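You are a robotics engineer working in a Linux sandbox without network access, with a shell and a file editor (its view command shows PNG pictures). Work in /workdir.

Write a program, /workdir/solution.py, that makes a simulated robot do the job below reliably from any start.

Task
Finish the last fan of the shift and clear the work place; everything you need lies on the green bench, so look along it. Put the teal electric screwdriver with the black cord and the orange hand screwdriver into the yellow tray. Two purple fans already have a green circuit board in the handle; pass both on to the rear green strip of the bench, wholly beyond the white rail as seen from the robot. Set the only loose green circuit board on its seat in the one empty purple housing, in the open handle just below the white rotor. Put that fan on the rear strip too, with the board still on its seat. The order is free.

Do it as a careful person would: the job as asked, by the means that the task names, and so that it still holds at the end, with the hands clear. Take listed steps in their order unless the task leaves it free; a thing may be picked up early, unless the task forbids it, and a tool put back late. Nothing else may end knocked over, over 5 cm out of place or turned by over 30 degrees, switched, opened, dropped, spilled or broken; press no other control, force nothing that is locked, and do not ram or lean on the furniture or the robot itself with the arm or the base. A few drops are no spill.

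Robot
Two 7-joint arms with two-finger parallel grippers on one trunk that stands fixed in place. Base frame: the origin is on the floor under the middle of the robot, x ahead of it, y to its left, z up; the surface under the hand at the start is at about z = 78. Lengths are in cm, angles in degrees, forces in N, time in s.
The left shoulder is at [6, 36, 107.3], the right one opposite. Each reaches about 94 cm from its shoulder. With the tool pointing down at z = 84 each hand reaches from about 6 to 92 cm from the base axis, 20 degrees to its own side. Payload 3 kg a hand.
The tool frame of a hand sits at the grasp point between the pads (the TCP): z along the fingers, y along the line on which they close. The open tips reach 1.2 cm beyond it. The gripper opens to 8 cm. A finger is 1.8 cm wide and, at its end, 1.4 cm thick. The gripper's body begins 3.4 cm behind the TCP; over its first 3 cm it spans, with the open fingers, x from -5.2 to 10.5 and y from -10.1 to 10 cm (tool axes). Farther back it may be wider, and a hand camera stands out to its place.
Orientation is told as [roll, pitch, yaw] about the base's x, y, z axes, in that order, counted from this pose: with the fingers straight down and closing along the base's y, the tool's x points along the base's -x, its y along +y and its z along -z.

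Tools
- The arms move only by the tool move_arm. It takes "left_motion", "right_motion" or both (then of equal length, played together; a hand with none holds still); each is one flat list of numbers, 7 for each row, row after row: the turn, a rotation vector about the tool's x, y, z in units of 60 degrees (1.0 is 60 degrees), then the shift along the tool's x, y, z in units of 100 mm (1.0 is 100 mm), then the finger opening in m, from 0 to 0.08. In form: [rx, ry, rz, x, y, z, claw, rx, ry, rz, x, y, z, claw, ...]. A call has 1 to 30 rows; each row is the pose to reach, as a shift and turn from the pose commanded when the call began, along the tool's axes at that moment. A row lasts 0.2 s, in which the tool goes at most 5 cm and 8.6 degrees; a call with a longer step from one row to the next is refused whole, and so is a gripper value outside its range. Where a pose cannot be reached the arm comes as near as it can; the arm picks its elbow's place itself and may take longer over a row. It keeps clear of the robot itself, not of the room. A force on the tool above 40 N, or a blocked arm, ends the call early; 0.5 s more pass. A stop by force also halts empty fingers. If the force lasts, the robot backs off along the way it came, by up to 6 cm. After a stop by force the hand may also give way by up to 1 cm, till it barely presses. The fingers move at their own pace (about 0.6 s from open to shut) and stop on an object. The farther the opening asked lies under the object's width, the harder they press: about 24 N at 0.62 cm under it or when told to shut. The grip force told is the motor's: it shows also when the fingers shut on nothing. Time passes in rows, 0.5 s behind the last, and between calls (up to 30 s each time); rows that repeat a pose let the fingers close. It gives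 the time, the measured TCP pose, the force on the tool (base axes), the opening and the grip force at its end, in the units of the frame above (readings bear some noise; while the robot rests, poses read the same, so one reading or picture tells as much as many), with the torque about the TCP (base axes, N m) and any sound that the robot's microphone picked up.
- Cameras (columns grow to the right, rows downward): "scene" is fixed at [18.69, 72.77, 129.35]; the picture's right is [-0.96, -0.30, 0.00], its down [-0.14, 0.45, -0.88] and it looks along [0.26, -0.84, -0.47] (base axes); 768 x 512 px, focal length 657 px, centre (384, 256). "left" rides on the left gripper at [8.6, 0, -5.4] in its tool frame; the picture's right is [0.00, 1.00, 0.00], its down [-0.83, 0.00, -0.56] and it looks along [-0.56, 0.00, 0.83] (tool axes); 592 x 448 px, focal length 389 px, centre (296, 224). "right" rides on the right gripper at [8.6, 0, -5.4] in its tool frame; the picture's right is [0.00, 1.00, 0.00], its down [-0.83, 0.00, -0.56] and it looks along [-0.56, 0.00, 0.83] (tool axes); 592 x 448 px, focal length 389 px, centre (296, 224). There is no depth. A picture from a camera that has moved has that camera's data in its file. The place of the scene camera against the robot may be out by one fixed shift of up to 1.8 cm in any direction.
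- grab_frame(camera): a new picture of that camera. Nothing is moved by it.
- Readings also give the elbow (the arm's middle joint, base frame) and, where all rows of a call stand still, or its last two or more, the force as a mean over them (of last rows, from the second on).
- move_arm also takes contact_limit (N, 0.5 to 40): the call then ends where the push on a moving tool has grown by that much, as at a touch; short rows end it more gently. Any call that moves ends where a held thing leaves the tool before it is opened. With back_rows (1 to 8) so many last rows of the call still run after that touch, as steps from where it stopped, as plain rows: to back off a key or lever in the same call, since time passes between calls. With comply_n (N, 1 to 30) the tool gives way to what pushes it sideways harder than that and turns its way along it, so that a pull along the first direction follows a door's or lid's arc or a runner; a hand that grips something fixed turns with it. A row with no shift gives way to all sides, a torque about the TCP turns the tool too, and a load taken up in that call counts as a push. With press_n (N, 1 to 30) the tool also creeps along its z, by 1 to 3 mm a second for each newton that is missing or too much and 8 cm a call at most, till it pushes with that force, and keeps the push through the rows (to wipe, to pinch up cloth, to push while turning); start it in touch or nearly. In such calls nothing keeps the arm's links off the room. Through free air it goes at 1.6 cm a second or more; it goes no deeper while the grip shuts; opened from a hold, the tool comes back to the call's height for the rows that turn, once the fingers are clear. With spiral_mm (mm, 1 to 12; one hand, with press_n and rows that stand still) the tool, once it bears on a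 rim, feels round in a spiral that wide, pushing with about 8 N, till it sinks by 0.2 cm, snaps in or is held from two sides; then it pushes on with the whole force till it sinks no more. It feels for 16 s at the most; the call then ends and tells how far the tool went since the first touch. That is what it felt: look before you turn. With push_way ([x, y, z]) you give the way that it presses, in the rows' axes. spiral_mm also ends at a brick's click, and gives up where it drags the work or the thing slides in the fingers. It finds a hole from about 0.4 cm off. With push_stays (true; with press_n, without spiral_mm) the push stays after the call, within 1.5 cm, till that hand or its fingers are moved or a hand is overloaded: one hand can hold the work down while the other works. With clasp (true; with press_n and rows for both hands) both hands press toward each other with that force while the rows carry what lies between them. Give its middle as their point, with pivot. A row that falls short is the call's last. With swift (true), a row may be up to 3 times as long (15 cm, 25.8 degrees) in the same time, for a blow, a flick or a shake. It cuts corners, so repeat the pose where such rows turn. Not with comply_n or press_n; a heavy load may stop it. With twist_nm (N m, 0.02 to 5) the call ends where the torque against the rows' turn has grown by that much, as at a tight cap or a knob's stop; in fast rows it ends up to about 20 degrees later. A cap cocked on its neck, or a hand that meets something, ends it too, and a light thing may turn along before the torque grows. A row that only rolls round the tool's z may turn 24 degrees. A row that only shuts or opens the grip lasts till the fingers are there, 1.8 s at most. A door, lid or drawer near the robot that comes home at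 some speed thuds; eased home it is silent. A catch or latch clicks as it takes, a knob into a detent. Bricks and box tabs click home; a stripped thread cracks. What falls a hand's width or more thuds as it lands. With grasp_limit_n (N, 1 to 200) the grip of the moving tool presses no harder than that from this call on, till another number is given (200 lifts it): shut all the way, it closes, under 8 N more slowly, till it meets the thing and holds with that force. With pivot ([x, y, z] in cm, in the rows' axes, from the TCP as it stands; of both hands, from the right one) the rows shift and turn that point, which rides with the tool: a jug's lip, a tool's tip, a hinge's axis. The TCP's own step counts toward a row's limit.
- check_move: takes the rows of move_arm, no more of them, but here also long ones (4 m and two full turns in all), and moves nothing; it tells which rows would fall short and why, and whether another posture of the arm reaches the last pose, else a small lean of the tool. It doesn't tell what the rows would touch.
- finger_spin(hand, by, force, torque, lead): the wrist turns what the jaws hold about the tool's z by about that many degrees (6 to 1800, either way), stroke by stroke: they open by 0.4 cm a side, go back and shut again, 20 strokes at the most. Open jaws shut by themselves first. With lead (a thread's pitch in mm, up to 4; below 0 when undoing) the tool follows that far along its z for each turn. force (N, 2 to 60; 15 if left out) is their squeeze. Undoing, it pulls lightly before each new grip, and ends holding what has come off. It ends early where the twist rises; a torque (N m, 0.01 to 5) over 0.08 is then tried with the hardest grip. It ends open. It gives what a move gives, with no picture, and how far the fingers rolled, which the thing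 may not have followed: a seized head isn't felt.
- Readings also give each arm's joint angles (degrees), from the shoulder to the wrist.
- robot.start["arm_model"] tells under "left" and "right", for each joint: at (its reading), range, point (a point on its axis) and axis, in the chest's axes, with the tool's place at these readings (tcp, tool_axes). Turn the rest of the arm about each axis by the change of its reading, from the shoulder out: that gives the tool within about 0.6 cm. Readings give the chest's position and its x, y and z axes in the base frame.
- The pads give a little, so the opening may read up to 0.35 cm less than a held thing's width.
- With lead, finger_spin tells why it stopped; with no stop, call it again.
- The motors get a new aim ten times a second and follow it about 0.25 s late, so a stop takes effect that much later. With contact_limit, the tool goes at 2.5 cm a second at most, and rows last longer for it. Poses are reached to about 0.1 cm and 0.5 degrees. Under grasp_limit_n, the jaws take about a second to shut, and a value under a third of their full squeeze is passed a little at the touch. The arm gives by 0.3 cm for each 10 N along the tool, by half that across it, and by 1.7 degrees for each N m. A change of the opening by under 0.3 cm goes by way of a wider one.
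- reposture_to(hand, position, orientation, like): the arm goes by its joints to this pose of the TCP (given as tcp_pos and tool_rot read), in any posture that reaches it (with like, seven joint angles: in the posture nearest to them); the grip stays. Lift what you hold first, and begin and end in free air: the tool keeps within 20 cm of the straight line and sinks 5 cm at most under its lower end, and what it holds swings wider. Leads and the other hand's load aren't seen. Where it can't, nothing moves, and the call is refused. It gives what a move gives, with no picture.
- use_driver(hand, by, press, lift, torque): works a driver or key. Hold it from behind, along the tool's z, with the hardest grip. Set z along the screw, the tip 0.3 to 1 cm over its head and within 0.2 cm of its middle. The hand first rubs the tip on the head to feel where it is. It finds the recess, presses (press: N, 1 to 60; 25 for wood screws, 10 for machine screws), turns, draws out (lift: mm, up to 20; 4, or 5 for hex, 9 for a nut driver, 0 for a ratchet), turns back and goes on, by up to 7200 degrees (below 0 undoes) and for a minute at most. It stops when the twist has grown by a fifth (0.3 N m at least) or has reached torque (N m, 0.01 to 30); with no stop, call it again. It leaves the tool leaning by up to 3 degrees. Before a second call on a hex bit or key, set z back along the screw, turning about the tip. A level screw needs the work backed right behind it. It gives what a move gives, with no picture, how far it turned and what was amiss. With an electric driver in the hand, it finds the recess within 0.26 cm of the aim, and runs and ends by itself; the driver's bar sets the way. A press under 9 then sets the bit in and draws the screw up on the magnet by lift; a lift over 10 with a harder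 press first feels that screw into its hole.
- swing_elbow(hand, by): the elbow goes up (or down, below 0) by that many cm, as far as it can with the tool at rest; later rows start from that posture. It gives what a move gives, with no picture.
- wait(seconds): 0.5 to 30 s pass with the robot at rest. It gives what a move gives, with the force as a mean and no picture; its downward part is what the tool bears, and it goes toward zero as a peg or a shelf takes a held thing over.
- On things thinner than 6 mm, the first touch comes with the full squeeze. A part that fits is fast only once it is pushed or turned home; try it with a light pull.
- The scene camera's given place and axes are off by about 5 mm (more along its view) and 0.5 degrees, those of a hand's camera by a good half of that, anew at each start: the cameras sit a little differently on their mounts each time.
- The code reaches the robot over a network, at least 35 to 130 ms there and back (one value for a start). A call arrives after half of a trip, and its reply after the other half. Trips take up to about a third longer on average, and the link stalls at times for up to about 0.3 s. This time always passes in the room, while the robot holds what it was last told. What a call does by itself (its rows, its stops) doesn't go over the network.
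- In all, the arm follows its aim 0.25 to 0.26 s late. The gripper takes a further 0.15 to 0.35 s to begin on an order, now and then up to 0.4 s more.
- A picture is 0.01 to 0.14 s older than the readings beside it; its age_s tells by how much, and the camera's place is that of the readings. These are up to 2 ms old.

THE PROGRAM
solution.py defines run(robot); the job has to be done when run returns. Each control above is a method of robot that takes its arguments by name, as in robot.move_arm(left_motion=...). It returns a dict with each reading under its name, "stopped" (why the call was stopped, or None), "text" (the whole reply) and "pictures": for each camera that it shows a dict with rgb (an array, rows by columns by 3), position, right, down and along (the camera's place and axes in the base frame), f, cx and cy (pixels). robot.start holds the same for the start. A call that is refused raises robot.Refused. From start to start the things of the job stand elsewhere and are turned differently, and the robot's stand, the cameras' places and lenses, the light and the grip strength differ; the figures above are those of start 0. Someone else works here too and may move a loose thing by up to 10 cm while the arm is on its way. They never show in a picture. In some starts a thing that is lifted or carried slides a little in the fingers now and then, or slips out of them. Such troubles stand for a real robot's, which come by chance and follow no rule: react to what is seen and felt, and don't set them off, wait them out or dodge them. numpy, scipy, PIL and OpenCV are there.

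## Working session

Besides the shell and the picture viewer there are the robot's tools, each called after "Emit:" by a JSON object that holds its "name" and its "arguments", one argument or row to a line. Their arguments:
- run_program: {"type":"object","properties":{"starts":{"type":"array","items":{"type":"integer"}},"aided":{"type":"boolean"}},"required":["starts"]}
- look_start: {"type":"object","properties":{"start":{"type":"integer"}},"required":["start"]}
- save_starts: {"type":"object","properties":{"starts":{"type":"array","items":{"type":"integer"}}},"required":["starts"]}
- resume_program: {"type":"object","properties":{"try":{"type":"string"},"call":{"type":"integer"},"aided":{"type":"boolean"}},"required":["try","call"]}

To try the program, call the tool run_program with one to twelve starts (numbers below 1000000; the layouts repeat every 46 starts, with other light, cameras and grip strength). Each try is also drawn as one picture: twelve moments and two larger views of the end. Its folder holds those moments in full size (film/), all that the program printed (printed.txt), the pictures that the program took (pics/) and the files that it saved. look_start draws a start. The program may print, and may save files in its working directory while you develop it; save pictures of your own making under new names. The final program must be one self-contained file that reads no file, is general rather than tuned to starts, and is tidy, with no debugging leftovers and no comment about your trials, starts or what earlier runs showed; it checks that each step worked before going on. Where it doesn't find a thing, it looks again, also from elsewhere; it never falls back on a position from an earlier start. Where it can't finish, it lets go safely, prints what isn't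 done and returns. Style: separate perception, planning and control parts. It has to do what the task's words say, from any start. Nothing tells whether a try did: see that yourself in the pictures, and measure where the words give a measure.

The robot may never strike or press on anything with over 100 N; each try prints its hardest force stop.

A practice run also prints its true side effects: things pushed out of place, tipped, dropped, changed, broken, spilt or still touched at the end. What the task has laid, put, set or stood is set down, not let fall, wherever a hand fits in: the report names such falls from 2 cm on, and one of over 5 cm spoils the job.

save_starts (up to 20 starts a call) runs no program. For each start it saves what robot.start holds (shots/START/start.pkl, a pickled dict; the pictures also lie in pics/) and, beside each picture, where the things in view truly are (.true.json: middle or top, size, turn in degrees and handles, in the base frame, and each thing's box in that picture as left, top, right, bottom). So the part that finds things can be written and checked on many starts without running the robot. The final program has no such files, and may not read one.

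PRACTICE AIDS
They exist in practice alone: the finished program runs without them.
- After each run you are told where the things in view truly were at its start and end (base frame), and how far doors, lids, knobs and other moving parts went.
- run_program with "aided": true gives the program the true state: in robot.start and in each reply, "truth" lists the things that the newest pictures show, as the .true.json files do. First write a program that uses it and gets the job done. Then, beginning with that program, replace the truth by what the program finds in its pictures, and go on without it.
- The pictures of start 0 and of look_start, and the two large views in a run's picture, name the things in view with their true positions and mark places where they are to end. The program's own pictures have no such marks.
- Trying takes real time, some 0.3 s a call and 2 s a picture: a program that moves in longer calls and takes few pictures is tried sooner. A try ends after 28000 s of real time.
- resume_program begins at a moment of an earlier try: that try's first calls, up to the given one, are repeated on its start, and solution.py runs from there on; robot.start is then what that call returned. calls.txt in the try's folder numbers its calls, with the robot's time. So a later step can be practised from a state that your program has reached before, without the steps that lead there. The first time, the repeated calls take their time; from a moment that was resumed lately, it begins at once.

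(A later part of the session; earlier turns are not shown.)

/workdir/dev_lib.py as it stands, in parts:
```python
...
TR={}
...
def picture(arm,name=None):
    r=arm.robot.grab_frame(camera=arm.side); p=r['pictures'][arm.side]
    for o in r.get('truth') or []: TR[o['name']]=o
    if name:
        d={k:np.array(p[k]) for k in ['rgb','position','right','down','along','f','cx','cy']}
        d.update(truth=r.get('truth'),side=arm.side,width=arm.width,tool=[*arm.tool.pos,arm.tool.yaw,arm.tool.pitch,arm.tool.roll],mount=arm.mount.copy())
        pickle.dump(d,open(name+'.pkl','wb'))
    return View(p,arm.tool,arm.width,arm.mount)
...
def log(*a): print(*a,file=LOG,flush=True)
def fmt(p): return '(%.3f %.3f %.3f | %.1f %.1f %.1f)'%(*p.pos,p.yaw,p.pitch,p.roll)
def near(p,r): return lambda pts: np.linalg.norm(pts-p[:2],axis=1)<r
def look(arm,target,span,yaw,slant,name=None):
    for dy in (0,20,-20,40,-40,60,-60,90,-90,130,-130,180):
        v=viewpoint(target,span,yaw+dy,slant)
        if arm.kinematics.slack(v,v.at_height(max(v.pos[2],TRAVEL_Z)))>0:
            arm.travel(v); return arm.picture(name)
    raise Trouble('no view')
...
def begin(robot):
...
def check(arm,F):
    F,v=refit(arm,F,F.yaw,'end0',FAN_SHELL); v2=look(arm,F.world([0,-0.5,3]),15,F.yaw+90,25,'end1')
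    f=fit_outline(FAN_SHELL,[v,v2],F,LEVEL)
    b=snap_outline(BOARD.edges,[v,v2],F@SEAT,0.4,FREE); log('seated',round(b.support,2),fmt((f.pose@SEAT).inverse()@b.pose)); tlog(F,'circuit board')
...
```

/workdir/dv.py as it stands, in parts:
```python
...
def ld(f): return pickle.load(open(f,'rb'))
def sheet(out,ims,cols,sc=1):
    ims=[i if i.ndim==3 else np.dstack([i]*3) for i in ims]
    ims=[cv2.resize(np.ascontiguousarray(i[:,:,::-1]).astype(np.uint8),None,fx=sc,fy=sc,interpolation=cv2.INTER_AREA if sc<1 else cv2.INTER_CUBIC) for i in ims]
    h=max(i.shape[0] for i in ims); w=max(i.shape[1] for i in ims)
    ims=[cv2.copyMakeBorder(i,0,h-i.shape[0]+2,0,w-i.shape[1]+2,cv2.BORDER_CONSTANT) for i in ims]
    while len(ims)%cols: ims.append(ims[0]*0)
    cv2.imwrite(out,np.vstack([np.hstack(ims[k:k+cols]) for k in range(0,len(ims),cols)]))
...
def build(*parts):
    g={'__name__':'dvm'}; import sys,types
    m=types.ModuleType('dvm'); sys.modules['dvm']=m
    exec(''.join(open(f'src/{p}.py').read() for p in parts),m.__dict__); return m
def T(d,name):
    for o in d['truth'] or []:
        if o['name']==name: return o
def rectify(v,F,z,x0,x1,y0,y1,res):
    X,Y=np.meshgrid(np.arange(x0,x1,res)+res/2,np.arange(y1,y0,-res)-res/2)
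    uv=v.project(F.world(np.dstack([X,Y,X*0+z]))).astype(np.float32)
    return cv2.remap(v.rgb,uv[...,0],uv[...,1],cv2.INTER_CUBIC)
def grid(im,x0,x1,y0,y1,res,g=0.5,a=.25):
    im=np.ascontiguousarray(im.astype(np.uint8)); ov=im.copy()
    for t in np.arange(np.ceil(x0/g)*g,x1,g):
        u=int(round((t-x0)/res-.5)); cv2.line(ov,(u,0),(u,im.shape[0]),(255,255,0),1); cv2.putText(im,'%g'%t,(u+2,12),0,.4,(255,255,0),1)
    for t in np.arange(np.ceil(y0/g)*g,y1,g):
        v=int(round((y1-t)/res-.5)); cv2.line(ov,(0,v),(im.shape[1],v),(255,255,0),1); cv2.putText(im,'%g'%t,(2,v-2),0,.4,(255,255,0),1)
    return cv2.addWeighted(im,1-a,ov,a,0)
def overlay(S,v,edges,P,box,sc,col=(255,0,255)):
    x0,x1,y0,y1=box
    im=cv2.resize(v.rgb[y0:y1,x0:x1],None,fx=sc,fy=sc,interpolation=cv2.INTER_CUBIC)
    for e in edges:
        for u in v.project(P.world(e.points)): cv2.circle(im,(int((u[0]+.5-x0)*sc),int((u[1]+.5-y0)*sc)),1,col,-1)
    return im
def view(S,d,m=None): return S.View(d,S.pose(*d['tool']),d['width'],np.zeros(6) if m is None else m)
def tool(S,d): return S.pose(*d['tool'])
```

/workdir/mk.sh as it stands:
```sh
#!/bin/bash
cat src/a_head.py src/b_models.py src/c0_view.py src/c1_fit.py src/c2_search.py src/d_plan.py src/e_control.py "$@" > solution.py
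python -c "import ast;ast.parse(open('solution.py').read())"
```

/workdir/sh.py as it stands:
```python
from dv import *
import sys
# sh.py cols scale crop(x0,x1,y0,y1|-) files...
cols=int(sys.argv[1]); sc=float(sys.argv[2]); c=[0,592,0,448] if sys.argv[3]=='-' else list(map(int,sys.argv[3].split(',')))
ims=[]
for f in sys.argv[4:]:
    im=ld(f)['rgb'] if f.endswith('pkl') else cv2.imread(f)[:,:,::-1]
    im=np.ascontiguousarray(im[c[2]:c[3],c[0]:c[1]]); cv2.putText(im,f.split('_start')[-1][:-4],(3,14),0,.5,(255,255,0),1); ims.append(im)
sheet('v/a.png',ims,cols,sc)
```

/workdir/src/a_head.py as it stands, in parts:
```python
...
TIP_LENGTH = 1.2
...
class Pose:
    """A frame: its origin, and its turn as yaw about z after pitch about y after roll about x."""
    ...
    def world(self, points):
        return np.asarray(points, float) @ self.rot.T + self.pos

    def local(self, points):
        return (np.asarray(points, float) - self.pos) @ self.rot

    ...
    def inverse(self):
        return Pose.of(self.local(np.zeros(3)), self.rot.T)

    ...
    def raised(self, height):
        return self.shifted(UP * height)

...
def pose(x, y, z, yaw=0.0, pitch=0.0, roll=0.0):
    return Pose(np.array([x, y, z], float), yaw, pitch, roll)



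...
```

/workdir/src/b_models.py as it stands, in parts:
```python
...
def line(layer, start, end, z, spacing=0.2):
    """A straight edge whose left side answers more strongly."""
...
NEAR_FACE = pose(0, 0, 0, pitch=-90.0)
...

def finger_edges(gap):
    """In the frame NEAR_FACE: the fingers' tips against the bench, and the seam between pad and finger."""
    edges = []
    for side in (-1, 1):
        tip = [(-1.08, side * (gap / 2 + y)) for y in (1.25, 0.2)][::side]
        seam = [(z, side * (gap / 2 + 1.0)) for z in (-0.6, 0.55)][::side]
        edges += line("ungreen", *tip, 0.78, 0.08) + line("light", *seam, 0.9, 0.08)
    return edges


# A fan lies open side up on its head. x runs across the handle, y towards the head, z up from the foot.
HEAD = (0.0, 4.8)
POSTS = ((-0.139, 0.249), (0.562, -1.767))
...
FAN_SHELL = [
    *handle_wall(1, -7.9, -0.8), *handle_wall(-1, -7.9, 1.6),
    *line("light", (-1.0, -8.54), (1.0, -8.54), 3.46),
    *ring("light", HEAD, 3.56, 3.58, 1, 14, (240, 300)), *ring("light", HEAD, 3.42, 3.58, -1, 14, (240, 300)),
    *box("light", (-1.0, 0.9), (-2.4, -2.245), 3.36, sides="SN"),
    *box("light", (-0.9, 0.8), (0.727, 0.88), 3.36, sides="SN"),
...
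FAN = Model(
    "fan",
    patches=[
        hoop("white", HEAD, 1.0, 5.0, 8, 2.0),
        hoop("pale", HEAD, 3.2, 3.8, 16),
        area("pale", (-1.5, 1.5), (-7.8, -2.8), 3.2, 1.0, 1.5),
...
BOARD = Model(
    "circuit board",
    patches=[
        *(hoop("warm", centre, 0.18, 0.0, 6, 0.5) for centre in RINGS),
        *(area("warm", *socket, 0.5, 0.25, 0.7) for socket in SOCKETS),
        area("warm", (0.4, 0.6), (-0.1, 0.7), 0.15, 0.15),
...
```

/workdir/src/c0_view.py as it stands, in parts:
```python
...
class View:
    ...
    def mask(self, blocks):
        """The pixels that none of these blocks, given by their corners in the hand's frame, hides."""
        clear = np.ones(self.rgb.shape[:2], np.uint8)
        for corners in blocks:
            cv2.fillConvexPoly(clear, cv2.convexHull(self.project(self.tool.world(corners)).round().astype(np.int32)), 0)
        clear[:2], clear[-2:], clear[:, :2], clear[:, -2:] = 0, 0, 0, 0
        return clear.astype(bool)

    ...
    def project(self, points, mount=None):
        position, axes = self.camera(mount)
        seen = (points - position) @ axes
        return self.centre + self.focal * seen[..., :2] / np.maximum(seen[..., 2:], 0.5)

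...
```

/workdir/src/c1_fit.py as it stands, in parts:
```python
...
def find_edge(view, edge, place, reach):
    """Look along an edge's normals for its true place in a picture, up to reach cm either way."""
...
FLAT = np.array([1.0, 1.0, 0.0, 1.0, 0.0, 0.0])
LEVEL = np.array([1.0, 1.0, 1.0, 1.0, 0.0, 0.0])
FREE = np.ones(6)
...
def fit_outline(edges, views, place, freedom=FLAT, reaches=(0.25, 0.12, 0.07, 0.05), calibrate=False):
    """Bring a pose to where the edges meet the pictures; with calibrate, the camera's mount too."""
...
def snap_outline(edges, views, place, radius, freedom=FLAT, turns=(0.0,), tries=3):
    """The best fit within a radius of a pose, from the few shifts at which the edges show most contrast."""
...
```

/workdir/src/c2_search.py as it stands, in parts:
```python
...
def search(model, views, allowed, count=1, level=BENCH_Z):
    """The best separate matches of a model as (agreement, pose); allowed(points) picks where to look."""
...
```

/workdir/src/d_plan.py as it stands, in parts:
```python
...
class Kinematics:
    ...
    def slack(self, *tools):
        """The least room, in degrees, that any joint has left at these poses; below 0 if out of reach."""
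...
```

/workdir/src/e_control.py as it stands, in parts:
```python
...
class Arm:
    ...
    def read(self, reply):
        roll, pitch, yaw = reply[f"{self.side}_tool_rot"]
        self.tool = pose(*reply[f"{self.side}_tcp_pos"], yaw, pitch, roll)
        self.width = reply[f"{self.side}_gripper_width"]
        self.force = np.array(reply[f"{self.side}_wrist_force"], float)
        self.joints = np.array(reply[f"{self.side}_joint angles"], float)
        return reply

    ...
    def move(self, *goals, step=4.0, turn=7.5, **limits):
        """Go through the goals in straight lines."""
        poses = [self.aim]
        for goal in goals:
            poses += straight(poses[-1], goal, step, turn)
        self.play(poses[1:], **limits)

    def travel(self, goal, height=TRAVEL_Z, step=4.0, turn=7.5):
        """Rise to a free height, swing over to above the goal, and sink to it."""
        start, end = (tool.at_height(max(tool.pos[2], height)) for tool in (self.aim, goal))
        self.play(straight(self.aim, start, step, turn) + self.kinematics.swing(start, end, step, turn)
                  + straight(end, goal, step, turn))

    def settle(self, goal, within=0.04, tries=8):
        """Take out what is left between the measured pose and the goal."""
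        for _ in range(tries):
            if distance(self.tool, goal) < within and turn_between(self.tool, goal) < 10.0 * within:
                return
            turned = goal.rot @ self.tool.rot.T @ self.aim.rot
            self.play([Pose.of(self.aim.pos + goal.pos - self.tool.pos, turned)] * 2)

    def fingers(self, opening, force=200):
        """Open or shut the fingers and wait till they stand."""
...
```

View /workdir/v/a.png

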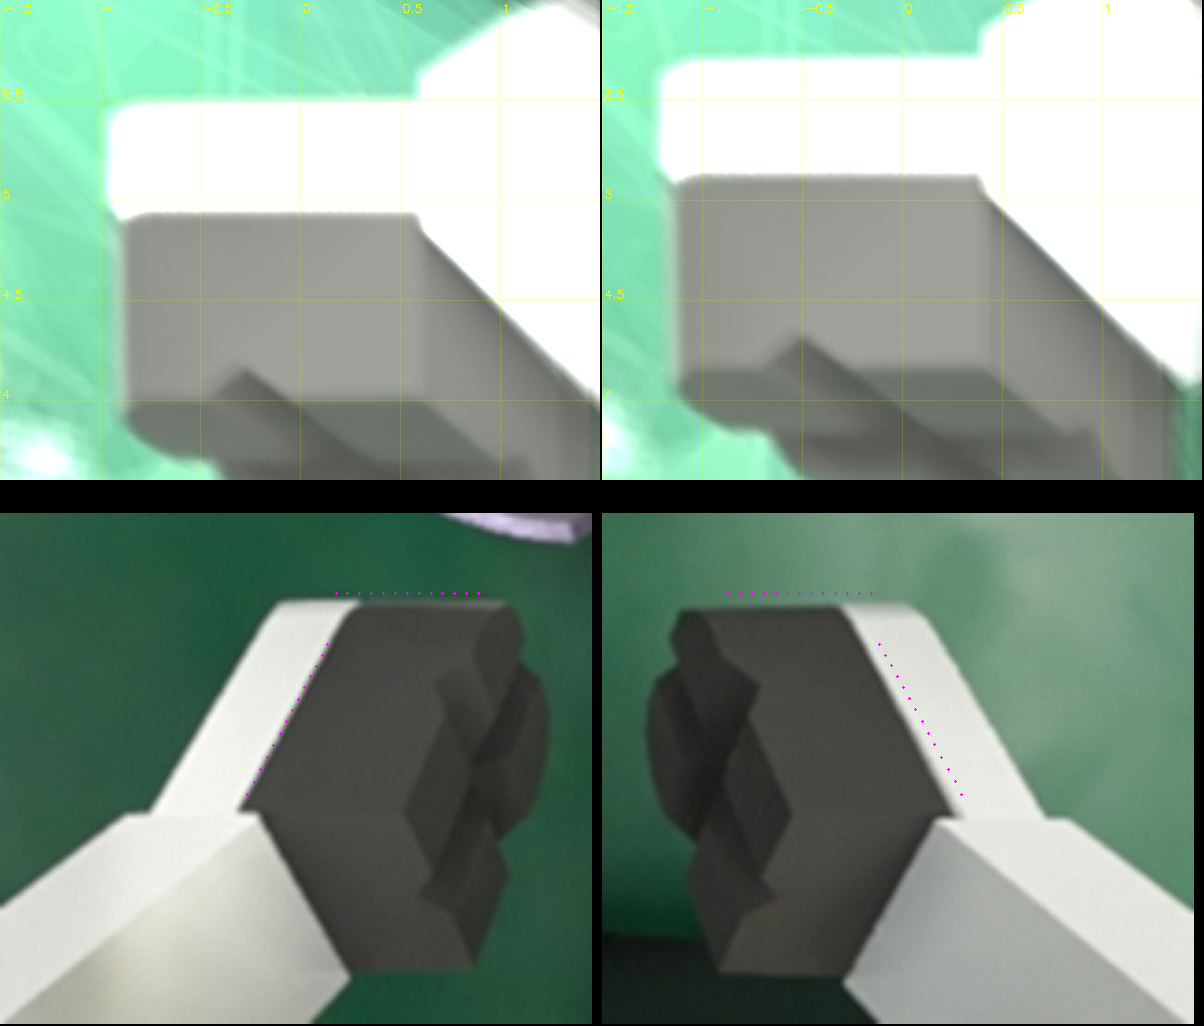

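```bash
cd /workdir; cat > t19.py <<'E'
from dv import *
import t9
S=t9.S
from scipy.optimize import least_squares
cal=ld('cal2.pkl')
def fe(gap,tip=-0.98,seam=0.94,outer=1.5):
    edges=[]
    for side in (-1,1):
        t=[(tip,side*(gap/2+y)) for y in (0.8,0.2)][::side]
        s=[(z,side*(gap/2+seam)) for z in (-0.6,0.45)][::side]
        o=[(z,side*(gap/2+outer)) for z in (0.45,-0.6)][::side]
        edges+=S.line("ungreen",*t,0.78,0.06)+S.line("light",*s,0.9,0.08)+S.line("ungreen",*o,0.9,0.08)
    return edges
E=fe(8.0); res=[]
for (r,side),(p,yaw,m) in cal.items():
    ds=[ld(f) for f in sorted(glob.glob(f'{r}/fan_{side}?.pkl'))]
    row=[]
    for e in E:
        bs=[]
        for d in ds:
            v=view(S,d,m); v.clear=v.mask([]); F=v.tool@S.NEAR_FACE
            px,nm,w,seen=S.find_edge(v,e,F,0.15); p0=v.project(F.world(e.points))
            sc=np.sum((v.project(F.world(e.points+.01*e.normals))-p0)*nm,1)/.01
            bs.append(np.median((np.sum((px-p0)*nm,1)/sc)))
        row.append(np.median(bs))
    res.append(row); 
res=np.array(res); print(np.median(res,0).round(3)); print(res.std(0).round(3)); print(res.round(2))
E
python t19.py
```

```text
[-0.013  0.028  0.018 -0.013  0.03   0.018]
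[0.026 0.02  0.024 0.031 0.03  0.028]
[[-0.03  0.04 -0.01  0.05 -0.02  0.07]
 [-0.04  0.08 -0.03  0.05 -0.03  0.09]
 [-0.01  0.04  0.02 -0.02  0.05 -0.  ]
 [ 0.03  0.04  0.02 -0.02  0.01  0.01]
 [-0.01  0.03  0.04 -0.06  0.07 -0.01]
 [ 0.01  0.02  0.04 -0.02  0.06  0.  ]
 [-0.06  0.01  0.03  0.03 -0.01  0.05]
 [ 0.01  0.    0.05  0.01  0.03  0.04]
 [-0.08  0.03  0.02  0.01  0.04 -0.  ]
 [-0.02  0.02  0.02 -0.02  0.05  0.02]
 [ 0.01  0.04  0.03  0.01  0.01  0.05]
 [-0.01  0.04  0.01 -0.   -0.02  0.06]
 [-0.02  0.03  0.   -0.01  0.    0.04]
 [-0.03  0.03  0.01 -0.02  0.03  0.01]
 [-0.02 -0.01  0.07 -0.01  0.04 -0.01]
 [-0.02  0.05 -0.   -0.01 -0.01  0.05]
 [-0.05  0.06 -0.01 -0.06  0.02  0.01]
 [-0.02  0.02 -0.   -0.05  0.03  0.01]
 [-0.01  0.02  0.04 -0.02  0.03  0.01]
 [ 0.03  0.01  0.05 -0.    0.03  0.03]
 [-0.01  0.01  0.06 -0.05  0.09 -0.01]
 [-0.    0.04  0.03  0.01  0.01  0.04]]
```

```bash
cd /workdir; python - <<'E'
s=open('src/b_models.py').read()
a=s.index('def finger_edges'); b=s.index('# A fan lies open')
s=s[:a]+'''def finger_edges(gap):
    """In the frame NEAR_FACE: each finger's tip and back against the bench, and the seam between it and its pad."""
    edges = []
    for side in (-1, 1):
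        tip = [(-0.99, side * (gap / 2 + y)) for y in (0.8, 0.2)][::side]
        seam = [(z, side * (gap / 2 + 0.97)) for z in (-0.6, 0.45)][::side]
        back = [(z, side * (gap / 2 + 1.48)) for z in (0.45, -0.6)][::side]
        edges += line("ungreen", *tip, 0.78, 0.04) + line("light", *seam, 0.9, 0.08) + line("ungreen", *back, 0.9, 0.1)
    return edges


'''+s[b:]
open('src/b_models.py','w').write(s)
E
cat > t19.py <<'E'
from dv import *
import t9
S=t9.S
cal=ld('cal2.pkl'); err=[]
for (r,side),(p,yaw,m0) in cal.items():
    ds=[ld(f) for f in sorted(glob.glob(f'{r}/fan_{side}?.pkl'))]
    ms=[]; sup=[]
    for d in ds+[ld(f) for f in glob.glob(f'{r}/survey*.pkl') if ld(f)['side'][0]==side]:
        m=np.zeros(6); v=view(S,d,m); v.clear=v.mask([])
        f=S.fit_outline(S.finger_edges(8.0),[v],v.tool@S.NEAR_FACE,np.zeros(6),(.6,.4,.25,.12,.07,.05),True)
        ms.append(m); sup.append(f.support)
    m=ms[-1]; F=S.Pose(p,yaw)
    e=[]
    for d in ds:
        f=S.fit_outline(S.FAN.edges,[view(S,d,m)],F,S.FLAT); t=tool(S,d); e.append(S.pose(0,0,0,t.yaw).local(f.pose.world([0,-.7,0])-F.world([0,-.7,0]))[:2])
    err.append(np.array(e)); print(r[9:],side,np.round(sup,2),(m-m0).round(2),np.std(ms,0)[:3].round(2),np.round(e[0],2))
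print(np.mean(err,(0,1)),np.std(err,(0,1)))
E
python t19.py
```

```text
start1 l [1.   1.   1.   0.87 0.91 0.92] [ 0.02 -0.03 -0.03 -0.08 -0.15 -0.26] [0.01 0.01 0.01] [-0.02 -0.03]
start1 r [1.   1.   1.   0.88 0.66 0.7 ] [ 0.05 -0.   -0.01 -0.08 -0.22 -0.16] [0.01 0.02 0.01] [ 0.02 -0.02]
start10 l [0.82 0.71 1.   0.72 0.84 0.67] [-0.01  0.02 -0.   -0.06 -0.06 -0.11] [0.02 0.02 0.01] [ 0.03 -0.02]
start10 r [0.76 0.68 1.   0.67 0.59 0.88] [-0.07  0.05 -0.09 -0.12  0.29  0.03] [0.09 0.07 0.19] [0.08 0.04]
start11 l [0.8  0.89 1.   0.54 0.74 0.92] [-0.03  0.04 -0.05 -0.36  0.32  0.31] [0.02 0.1  0.15] [0.15 0.07]
start11 r [1.   0.91 0.91 0.96 0.72 0.86] [-0.01  0.01 -0.   -0.06  0.05  0.26] [0.01 0.02 0.02] [ 0.03 -0.02]
start15 l [1.   0.89 1.   1.   0.89 0.84] [ 0.06 -0.   -0.05  0.01 -0.06  0.1 ] [0.02 0.01 0.01] [-0.01  0.07]
start15 r [1.   0.86 0.8  1.   0.72 0.78] [-0.03 -0.04 -0.01 -0.14  0.04 -0.08] [0.01 0.01 0.01] [-0.02 -0.01]
start17 l [1.   0.89 1.   0.93 1.   1.  ] [-0.   -0.02 -0.   -0.22 -0.1  -0.21] [0.02 0.01 0.01] [ 0.05 -0.01]
start17 r [0.93 0.87 1.   0.92 1.   0.71] [ 0.    0.03 -0.01  0.1   0.01  0.04] [0.01 0.01 0.01] [0.01 0.  ]
start2 l [1.   0.83 0.8  0.97 1.   0.93] [ 0.09  0.05 -0.06  0.01 -0.27  0.28] [0.01 0.03 0.03] [ 0.05 -0.  ]
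start2 r [1.   0.79 1.   0.97 0.99 0.71] [ 0.05 -0.04 -0.02 -0.1  -0.13 -0.1 ] [0.01 0.01 0.01] [-0.02  0.01]
start3 l [0.79 0.91 0.87 0.87 0.92 0.78] [ 0.   -0.03 -0.02 -0.13 -0.03 -0.18] [0.01 0.01 0.01] [0.01 0.02]
start3 r [0.87 0.96 0.8  0.84 0.71 0.55] [ 0.25  0.12  0.46 -0.06 -0.06 -0.02] [0.11 0.06 0.21] [0.08 0.01]
start4 l [0.8  1.   1.   0.75 0.91 1.  ] [-0.02 -0.01 -0.03  0.02 -0.03  0.01] [0.01 0.01 0.01] [-0.02 -0.  ]
start4 r [1.   1.   1.   0.91 0.8  0.87] [ 0.06 -0.01 -0.02 -0.12 -0.2  -0.05] [0.01 0.01 0.01] [-0. -0.]
start5 l [0.87 0.78 0.99 0.95 1.   1.  ] [ 0.07  0.03 -0.01 -0.2  -0.14  0.06] [0.02 0.01 0.01] [0.07 0.04]
start5 r [0.96 0.7  0.96 0.88 0.99 0.67] [ 0.05  0.   -0.04 -0.2  -0.34  0.13] [0.02 0.01 0.01] [ 0.03 -0.05]
start7 l [1. 1. 1. 1. 1. 1.] [-0.02 -0.01  0.   -0.05  0.13  0.15] [0.01 0.   0.01] [ 0.01 -0.  ]
start7 r [1.   1.   1.   1.   0.99 0.83] [-0.04 -0.01 -0.03 -0.    0.13  0.03] [0.01 0.01 0.01] [-0.01  0.01]
start8 l [0.87 1.   1.   0.75 1.   1.  ] [-0.03  0.02  0.01 -0.1   0.15  0.28] [0.01 0.01 0.02] [0.06 0.01]
start8 r [1.   0.93 1.   0.72 0.8  0.95] [-0.01 -0.02 -0.01 -0.1   0.03 -0.24] [0.01 0.01 0.01] [-0. -0.]
[0.03448454 0.00788108] [0.04594792 0.04895224]
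```

```bash
cd /workdir; cat >> dev_lib.py <<'E'
def edge_pose(ex,dy,ez,pitch): return pose(ex,-0.76+dy,ez,0,pitch)@pose(-1.61,0,0.1)
def pick2(arm,F,path,gx=-0.9,gz=0.28,force=12):
    arm.opening=1.7
    for k in range(2):
        B0=TR['circuit board']['centre']; v=look(arm,B0,18,TR['circuit board']['yaw']+180,0)
    sc,p=search(BOARD,[v],near(np.array(B0),2))[0]
    f=snap_outline(BOARD.edges,[v],p@BOARD.rest,0.3,LEVEL); B=f.pose; log('board',round(sc,2),round(f.support,2),fmt(B))
    grips=[pose(gx,-0.6,gz+TIP_LENGTH,fl) for fl in (180,0)]
    sl=[arm.kinematics.slack(B@g,*[F@p@g for p in path]) for g in grips]; log('slack',np.round(sl))
    G=grips[int(np.argmax(np.minimum(sl,0)))]
    v1=look(arm,B.pos,14,B.yaw+90,35,'bside')
    arm.travel((B@G).raised(4)); v2=arm.picture('hover')
    f=fit_outline(BOARD.edges,[v,v1,v2],B,FREE); log('board hover',round(f.support,2),fmt(f.pose)); B=f.pose
    arm.move(B@G.raised(0.5),contact_limit=5); arm.settle(B@G.raised(0.5),0.08); arm.move(B@G); arm.settle(B@G,0.06); arm.picture('pre')
    log('pre',fmt(B.inverse()@arm.tool))
    arm.fingers(0,force); log('width',arm.width,arm.force,fmt(B.inverse()@arm.tool)); arm.picture('grip')
    arm.move(arm.aim.raised(2),step=0.5)
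    return G
def watch(arm,F,G,name):
    v=arm.picture(name)
    f=snap_outline(FAN_SHELL,[v],F,0.4,FLAT); log(name,'fan',round(f.support,2),fmt(F.inverse()@f.pose),arm.force)
    o=TR['circuit board']; b=F.inverse()@arm.tool@G.inverse(); log('    board',fmt(b),F.local(o['centre']).round(2),o.get('tilt'))
    return f.pose if f.support>0.5 else F
E
cat > dev_x.py <<'E'
def run(robot):
    arm,F=begin(robot)
    for k,dy in enumerate((0,180)): look(arm,F.world([0,-1,3.6]),14,F.yaw+dy,55,f'side{k}')
    path=[edge_pose(*p) for p in [(0.3,0,6,30),(0.3,0,3.5,30),(1.3,0,3.5,22),(1.6,0,3.75,18),(2.3,-0.3,3.75,12),(2.3,-0.3,3.75,-4),(1.9,0,3.72,-4),(1.83,0,3.5,0)]]
    G=pick2(arm,F,path)
    arm.travel(F@path[0]@G); arm.settle(F@path[0]@G,0.08,2); F=watch(arm,F,G,'s0')
    for k,p in enumerate(path[1:]):
        arm.move(F@p@G,step=0.25,turn=2); arm.settle(F@p@G,0.08,2); F=watch(arm,F,G,f's{k+1}')
    arm.settle(F@path[-1]@G,0.04,4)
    arm.move(F@edge_pose(1.83,0,3.12,0)@G,step=0.1); watch(arm,F,G,'s8')
    arm.fingers(1.5); arm.picture('s9'); arm.move(arm.aim.raised(3),step=0.4)
    check(arm,F)
E
./mk.sh dev_lib.py dev_x.py
```

```text
(no output)
```

Emit:
{"name": "run_program", "arguments": {
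  "starts": [0,2],
  "aided": true
}}

```text
start 0: the program ran to its end; ended at 121 s after 78 calls; force stops 0; side effects: none; picture: runs/019_start0/film.png
truly, at the start (base frame, cm): electric screwdriver middle [29.7, -26.0, 79.9], turned 7.0 degrees; yellow tray middle [50.8, -39.7, 80.0], turned -91.0 degrees; hand screwdriver middle [47.1, 21.3, 79.5], turned -76.0 degrees; right finished fan housing middle [63.0, 18.7, 81.3], turned -93.0 degrees; rear bench strip top [84.0, 1.0, 78.0], turned -90.0 degrees; left finished fan housing middle [63.0, 28.0, 81.3], turned -96.0 degrees; circuit board middle [56.3, -17.8, 78.4], turned -155.0 degrees; current fan board seat top [37.2, -0.2, 80.8], turned 56.0 degrees; current fan housing middle [36.5, -0.1, 80.5], turned 56.0 degrees; display lead middle [61.3, 18.0, 82.4]; motor lead middle [62.2, 20.5, 82.6]; wide display plug middle [58.3, 18.7, 81.6], turned 57.0 degrees; fitted circuit board middle [62.3, 18.5, 82.1], turned -93.0 degrees; narrow motor plug middle [60.6, 21.5, 81.5], turned -93.0 degrees; display lead middle [62.0, 26.2, 82.6]; wide display plug middle [60.3, 25.6, 81.5], turned -96.0 degrees
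truly, at the end (base frame, cm): electric screwdriver middle [29.7, -26.0, 79.9], turned 7.0 degrees; yellow tray middle [50.8, -39.7, 80.0], turned -91.0 degrees; hand screwdriver middle [47.1, 21.3, 79.5], turned -76.0 degrees; right finished fan housing middle [63.0, 18.7, 81.3], turned -93.0 degrees; rear bench strip top [84.0, 1.0, 78.0], turned -90.0 degrees; left finished fan housing middle [63.0, 28.0, 81.3], turned -96.0 degrees; circuit board middle [56.1, -17.5, 78.4], turned -156.0 degrees; current fan board seat top [36.9, -0.1, 80.8], turned 54.0 degrees; current fan housing middle [36.2, 0.0, 80.5], turned 54.0 degrees; motor lead middle [36.4, -2.0, 81.6]; display lead middle [38.1, -0.1, 81.6]; current fan rotor middle [32.3, 2.8, 82.0], turned to 0.1 degrees (shut 0.0, open 360.0); narrow motor plug middle [39.0, -3.5, 80.8], turned 29.0 degrees; wide display plug middle [40.5, -2.0, 80.8], turned -150.0 degrees; screwdriver bit middle [28.6, -13.2, 79.9], turned to -0.0 degrees (shut 0.0, open 360.0); screw tray middle [43.2, -14.9, 79.5], turned -100.0 degrees
truly, parts that move: torque ring turns from 0 (shut) to 180 (open) degrees: 45 at the start, 45 to 45 on the way, 45 at the end; screwdriver bit turns from 0 (shut) to 360 (open) degrees: -0 at the start, -0 to -0 on the way, -0 at the end; start lever turns from 0 (shut) to 8 (open) degrees: -0 at the start, -0 to -0 on the way, -0 at the end; current fan rotor turns from 0 (shut) to 360 (open) degrees: -0 at the start, -0 to 0.1 on the way, 0.1 at the end; direction switch slides from 0 (shut) to 14 (open) mm: 0 at the start, 0 to 0 on the way, 0 at the end

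start 2: the program ran to its end; ended at 116 s after 74 calls; force stops 0; side effects: none; picture: runs/019_start2/film.png
truly, at the start (base frame, cm): electric screwdriver middle [34.8, -25.9, 79.9], turned 7.0 degrees; yellow tray middle [54.6, -41.8, 80.0], turned -10.0 degrees; hand screwdriver middle [55.1, 30.9, 79.5], turned 89.0 degrees; right finished fan housing middle [68.0, 18.7, 81.3], turned -93.0 degrees; rear bench strip top [89.0, 1.0, 78.0], turned -90.0 degrees; left finished fan housing middle [68.0, 28.0, 81.3], turned -96.0 degrees; circuit board middle [60.7, -1.1, 78.4], turned -145.0 degrees; current fan board seat top [47.3, 3.2, 80.8], turned 132.0 degrees; current fan housing middle [47.0, 2.5, 80.5], turned 132.0 degrees; screw middle [46.5, -17.0, 80.1], turned -32.0 degrees; screw middle [46.6, -16.4, 80.1], turned -70.0 degrees; screw middle [46.7, -15.8, 80.1], turned -48.0 degrees; screw middle [46.8, -15.2, 80.1], turned -28.0 degrees; screw middle [47.0, -14.6, 80.1], turned -29.0 degrees; screw middle [46.3, -14.5, 80.1], turned -57.0 degrees; screw middle [47.1, -14.0, 80.1], turned -23.0 degrees
truly, at the end (base frame, cm): electric screwdriver middle [34.8, -25.9, 79.9], turned 7.0 degrees; yellow tray middle [54.6, -41.8, 80.0], turned -10.0 degrees; hand screwdriver middle [55.1, 30.9, 79.5], turned 89.0 degrees; right finished fan housing middle [68.0, 18.7, 81.3], turned -93.0 degrees; rear bench strip top [89.0, 1.0, 78.0], turned -90.0 degrees; left finished fan housing middle [68.0, 28.0, 81.3], turned -96.0 degrees; circuit board middle [46.7, 3.7, 81.2], turned 138.0 degrees; current fan board seat top [46.7, 3.7, 80.8], turned 137.0 degrees; current fan housing middle [46.5, 3.0, 80.5], turned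 137.0 degrees; display lead middle [46.4, 5.0, 81.7]; motor lead middle [48.5, 3.1, 81.4]; current fan rotor middle [43.2, -0.5, 82.0], turned to 0.6 degrees (shut 0.0, open 360.0); wide display plug middle [48.4, 6.9, 80.8], turned 41.0 degrees; narrow motor plug middle [50.5, 5.6, 80.8], turned 35.0 degrees; screw middle [43.4, -12.8, 80.1], turned -55.0 degrees; screw middle [44.6, -13.6, 80.1], turned -90.0 degrees
truly, parts that move: current fan rotor turns from 0 (shut) to 360 (open) degrees: 0 at the start, 0 to 0.7 on the way, 0.6 at the end; screwdriver bit turns from 0 (shut) to 360 (open) degrees: -0 at the start, -0 to -0 on the way, -0 at the end; torque ring turns from 0 (shut) to 180 (open) degrees: 45 at the start, 45 to 45 on the way, 45 at the end; start lever turns from 0 (shut) to 8 (open) degrees: -0 at the start, -0 to -0 on the way, -0 at the end; direction switch slides from 0 (shut) to 14 (open) mm: 0 at the start, 0 to 0 on the way, 0 at the end; right finished fan rotor turns from 0 (shut) to 360 (open) degrees: -0 at the start, -0 to -0 on the way, -0 at the end
```

```bash
cd /workdir; cat runs/019_start*/log.txt; python sh.py 5 1.45 196,396,230,430 runs/019_start0/{pre,grip}.pkl runs/019_start2/{pre,grip,s0,s1,s2,s3,s4,s5,s6,s7,s8,s9}.pkl
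```

```text
cal [0.98, 0.99, 0.96, 0.97] 0.94 [ 0.22  0.16  0.04  0.06 -0.36 -0.2 ]
board 0.98 0.99 (56.376 -17.763 78.530 | -155.3 12.0 -0.0)
slack [ 9. 10.]
board hover 0.9 (56.389 -17.750 78.449 | -155.3 12.3 0.3)
pre (-0.869 -0.606 1.473 | -179.9 -0.2 0.1)
width 0.0 [ 0.7 -0.7  2.5] (-0.964 -0.573 1.462 | -179.9 -0.2 0.0)
s0 fan 0.79 (0.007 -0.087 0.000 | -0.3 0.0 0.0) [-0.3 -0.4  0. ]
    board (-1.101 -0.837 6.850 | 0.4 29.8 0.2) [ -3.47 -26.09   0.4 ] 9
s1 fan 0.76 (-0.185 0.079 0.000 | -0.2 0.0 0.0) [ 0.1 -0.9 -0.1]
    board (-1.081 -0.747 4.387 | 0.2 30.0 -0.1) [ -3.33 -26.02   0.4 ] 9
s2 fan 0.68 (0.105 -0.020 0.000 | 0.1 0.0 0.0) [-0.3 -0.4  0.8]
    board (-0.099 -0.744 4.187 | -0.0 22.2 -0.3) [ -3.06 -26.11   0.4 ] 9
s3 fan 0.59 (0.011 -0.024 0.000 | 0.2 0.0 0.0) [0.9 0.6 0.5]
    board (0.155 -0.765 4.322 | -0.1 18.0 -0.2) [ -3.22 -26.08   0.4 ] 9
s4 fan 0.61 (-0.083 0.030 0.000 | 0.2 0.0 0.0) [ 0.2 -0.7  0.6]
    board (0.763 -1.058 4.185 | -0.2 12.1 0.1) [ -3.31 -26.05   0.4 ] 9
s5 fan 0.68 (0.160 0.006 0.000 | -0.0 0.0 0.0) [ 0.7 -0.7  0.2]
    board (0.607 -1.040 3.684 | 0.3 -3.8 0.1) [ -3.33 -26.07   0.4 ] 9
s6 fan 0.72 (-0.045 -0.037 0.000 | 0.0 0.0 0.0) [ 0.5 -0.6  0.9]
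    board (0.253 -0.770 3.708 | -0.2 -4.2 -0.2) [ -3.48 -26.07   0.4 ] 9
s7 fan 0.66 (-0.024 0.003 0.000 | 0.0 0.0 0.0) [ 0.6 -0.1  0.4]
    board (0.278 -0.783 3.631 | 0.3 -0.1 -0.1) [ -3.44 -26.04   0.4 ] 9
s8 fan 0.64 (-0.017 0.023 0.000 | -0.1 0.0 0.0) [ 0.  -0.3 -0.1]
    board (0.242 -0.725 3.193 | -0.0 0.0 0.3) [ -3.41 -26.04   0.4 ] 9
fan 0.96 0.98 (-0.042 0.376 0.062 | -1.7 0.0 0.0)
seated 0.33 (0.008 0.018 -0.159 | -0.6 -4.1 2.9)
   T circuit board [ -2.57 -26.51   0.34] 150 9 [77.6, 79.2]
cal [1.0, 0.96, 0.99, 0.95] 0.97 [-0.19  0.22  0.17 -0.03  0.28  0.14]
board 0.97 0.99 (60.809 -0.974 78.477 | -144.4 12.0 0.0)
slack [ 22. -81.]
board hover 0.94 (60.808 -0.972 78.442 | -144.3 11.8 0.5)
pre (-0.949 -0.607 1.460 | 180.0 0.3 -0.0)
width 0.93 [ 0.  -0.2 -0.1] (-0.913 -0.586 1.478 | 179.9 0.2 0.3)
s0 fan 0.76 (-0.032 -0.028 -0.000 | -0.0 0.0 0.0) [-0.3  0.2  0.8]
    board (-1.049 -0.750 6.816 | -0.3 30.1 -0.3) [-0.9  -0.77  6.8 ] 29
s1 fan 0.72 (0.016 0.036 0.000 | -0.3 0.0 0.0) [-0.1 -0.5 -0.2]
    board (-1.040 -0.768 4.380 | 0.0 30.0 0.2) [-0.87 -0.74  4.3 ] 29
s2 fan 0.66 (-0.082 0.025 0.000 | -0.2 0.0 0.0) [-0.3  0.4  0. ]
    board (-0.123 -0.823 4.192 | 0.1 22.0 0.1) [ 0.04 -0.8   4.2 ] 20
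s3 fan 0.56 (0.252 -0.129 0.000 | 1.6 0.0 0.0) [ 0.3 -0.1  0. ]
    board (0.144 -0.757 4.394 | -0.0 18.0 0.0) [ 0.33 -0.74  4.4 ] 17
s4 fan 0.32 (-0.096 0.030 0.000 | 0.3 0.0 0.0) [ 0.6 -0.2 -0.1]
    board (0.779 -1.083 4.155 | -0.0 12.1 0.1) [ 1.   -1.08  4.2 ] 11
s5 fan 0.31 (-0.063 -0.012 0.000 | -0.1 0.0 0.0) [-0.3  1.  -0.2]
    board (0.666 -1.041 3.682 | 0.1 -4.1 0.4) [ 0.86 -1.09  3.8 ] 6
s6 fan 0.66 (0.150 -0.016 0.000 | 1.9 0.0 0.0) [-0.2 -0.2  0.3]
    board (0.257 -0.798 3.664 | 0.1 -3.9 -0.1) [ 0.42 -0.82  3.7 ] 5
s7 fan 0.61 (0.134 -0.003 0.000 | 1.3 0.0 0.0) [0.8 0.7 0.3]
    board (0.227 -0.732 3.588 | 0.2 0.1 0.0) [ 0.39 -0.67  3.6 ] 2
s8 fan 0.35 (0.002 -0.037 0.000 | -0.5 0.0 0.0) [0.5 0.4 4.4]
    board (0.191 -0.867 3.442 | 0.3 0.1 0.3) [ 0.37 -0.96  3.5 ] 2
fan 0.97 0.99 (0.307 0.167 -0.010 | 0.7 0.0 0.0)
seated 0.85 (-0.074 -0.004 0.027 | 0.5 0.1 0.7)
   T circuit board [ 0.28 -0.78  3.21] 1 0 [80.8, 81.7]
```

View /workdir/v/a.png

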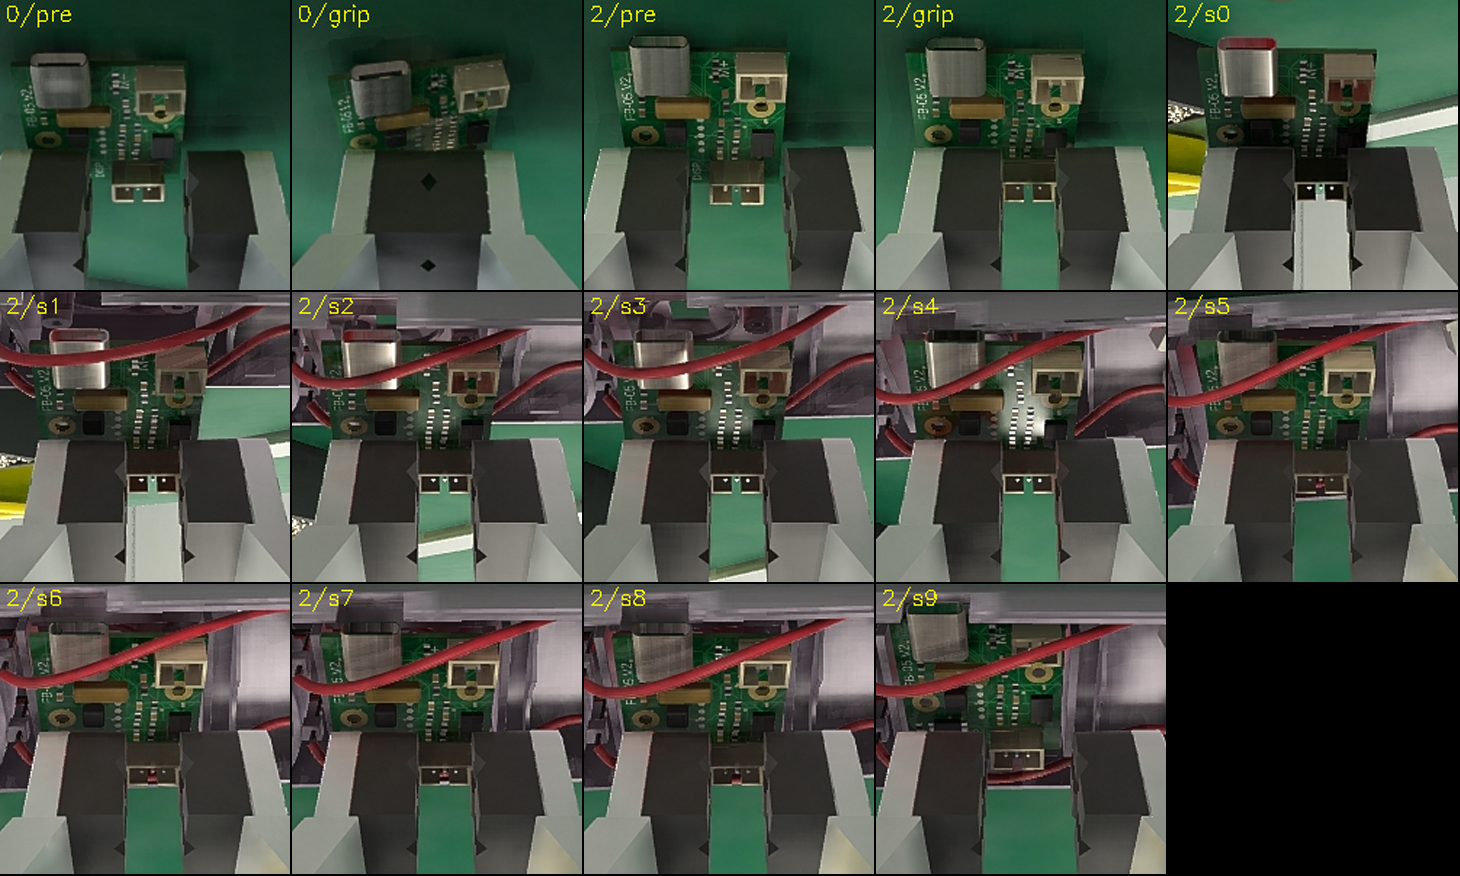

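```bash
cd /workdir; cat > t20.py <<'E'
from dv import *
S=build('a_head','b_models','c0_view','c1_fit')
ims=[]
for r,B in (('019_start0',S.pose(56.389,-17.750,78.449,-155.3,12.3,0.3)),('019_start2',S.pose(60.808,-0.972,78.442,-144.3,11.8,0.5))):
  for n in ('pre','grip'):
    d=ld(f'runs/{r}/{n}.pkl'); v=view(S,d,d['mount']); 
    ims.append(overlay(S,v,S.BOARD.edges,B,(196,376,245,400),2.7)); print(T(d,'circuit board'))
  d=ld(f'runs/{r}/bside.pkl'); v=view(S,d,d['mount']); ims.append(overlay(S,v,S.BOARD.edges,B,(206,386,145,300),2.7))
for n in ('side0','side1','end0'):
    d=ld(f'runs/019_start2/{n}.pkl'); ims.append(cv2.resize(d['rgb'][145:300,206:386],None,fx=2.7,fy=2.7,interpolation=cv2.INTER_CUBIC))
sheet('v/a.png',ims,3)
E
python t20.py
```

```text
{'name': 'circuit board', 'centre': [56.3, -17.8, 78.5], 'size': [3.5, 2.8, 0.9], 'yaw': -155.0, 'tilt': 8, 'foot_top_z': [77.7, 79.2]}
{'name': 'circuit board', 'centre': [56.1, -17.4, 78.4], 'size': [3.5, 2.8, 0.9], 'yaw': -156.0, 'tilt': 10, 'foot_top_z': [77.7, 79.2]}
{'name': 'circuit board', 'centre': [60.7, -1.1, 78.4], 'size': [3.5, 2.8, 0.9], 'yaw': -144.0, 'tilt': 12, 'foot_top_z': [77.6, 79.3]}
{'name': 'circuit board', 'centre': [60.7, -1.1, 78.4], 'size': [3.5, 2.8, 0.9], 'yaw': -146.0, 'tilt': 10, 'foot_top_z': [77.7, 79.2]}
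```

View /workdir/v/a.png

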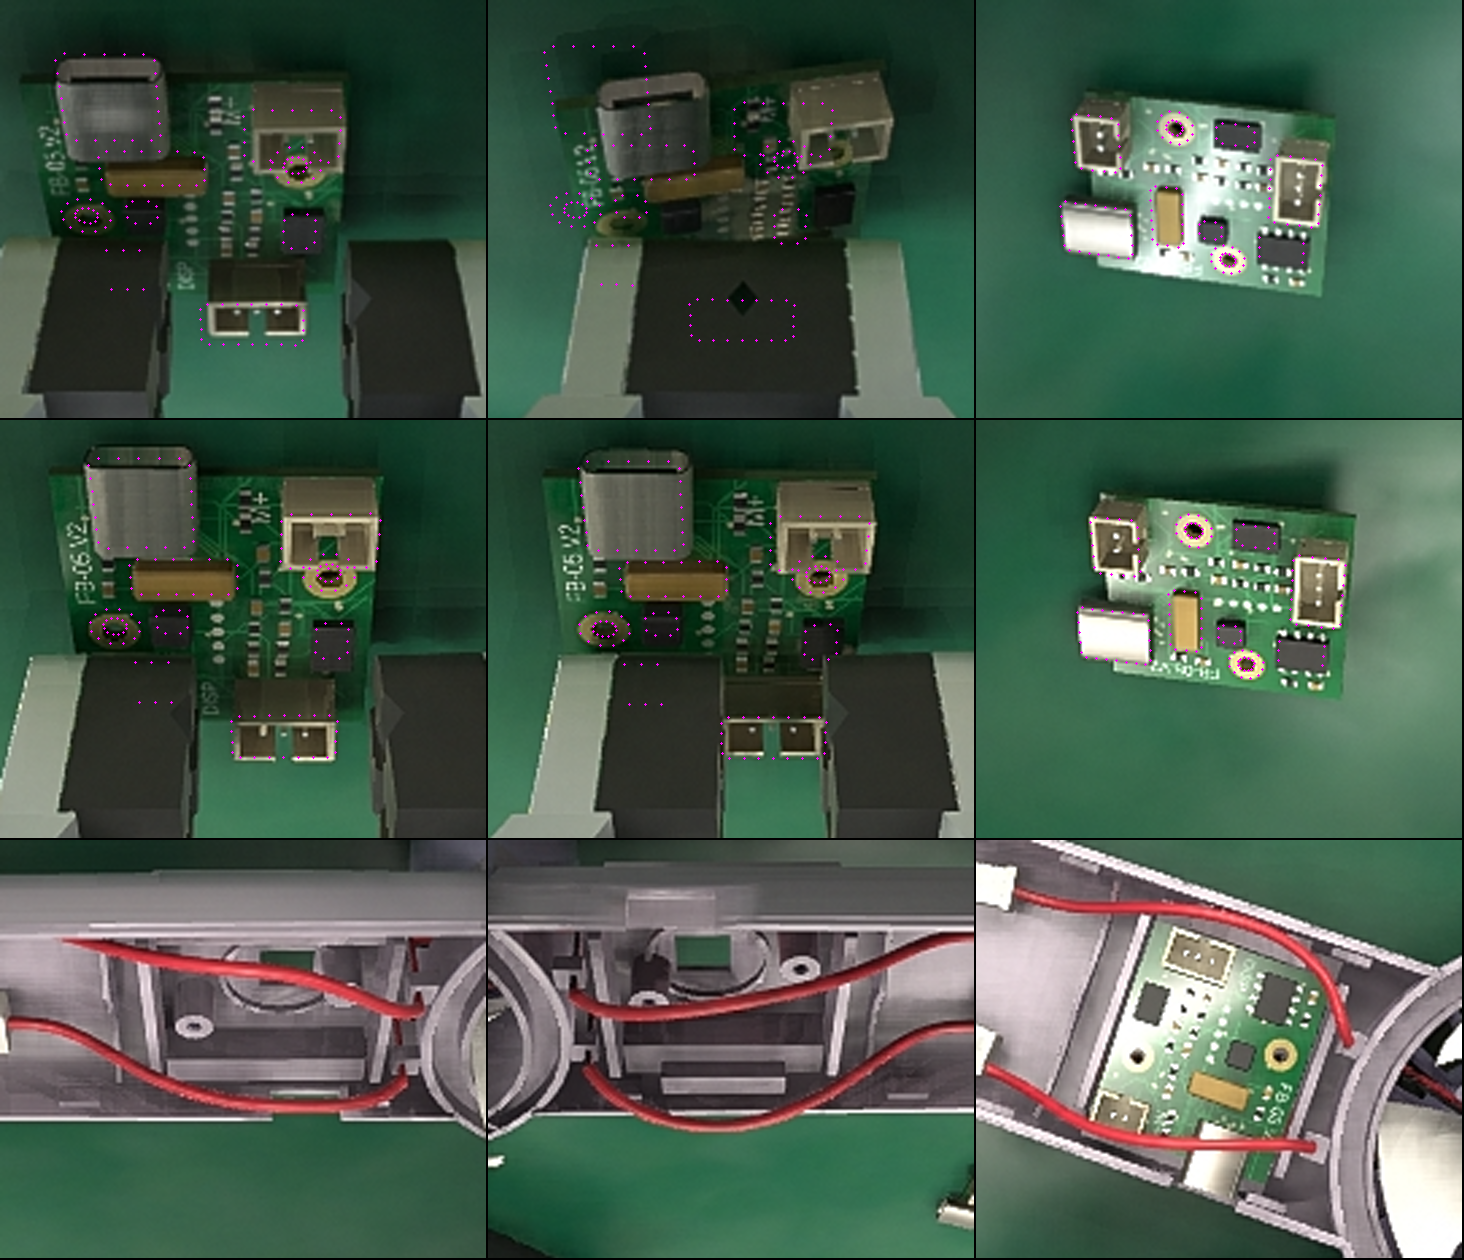

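```bash
cd /workdir; cat > t21.py <<'E'
from dv import *
S=build('a_head','b_models','c0_view','c1_fit')
cal=ld('cal2.pkl'); data=[]
for (r,side),(p,yaw,m) in cal.items():
    for f in sorted(glob.glob(f'{r}/fan_{side}?.pkl')):
        d=ld(f); m=np.zeros(6); v=view(S,d,m); v.clear=v.mask([])
        if S.fit_outline(S.finger_edges(8.0),[v],v.tool@S.NEAR_FACE,np.zeros(6),(.6,.4,.25,.12,.07,.05),True).support>.9: data.append(v)
a=(-1.6,1.6,-1.6,1.2,0.005)
ims=[]
for y in (4,-4):
    ims.append(grid(np.clip(np.mean([rectify(v,v.tool@S.pose(0,y,0,0,0,90),0,*a) for v in data],0)*3.5-40,0,255),*a,a=.15))
for v in data[:40:20]: ims.append(cv2.resize(np.clip(v.rgb[320:448,40:170]*3.,0,255),None,fx=5,fy=5,interpolation=cv2.INTER_CUBIC).clip(0,255))
sheet('v/a.png',ims,2)
E
python t21.py
```

```text
(no output)
```

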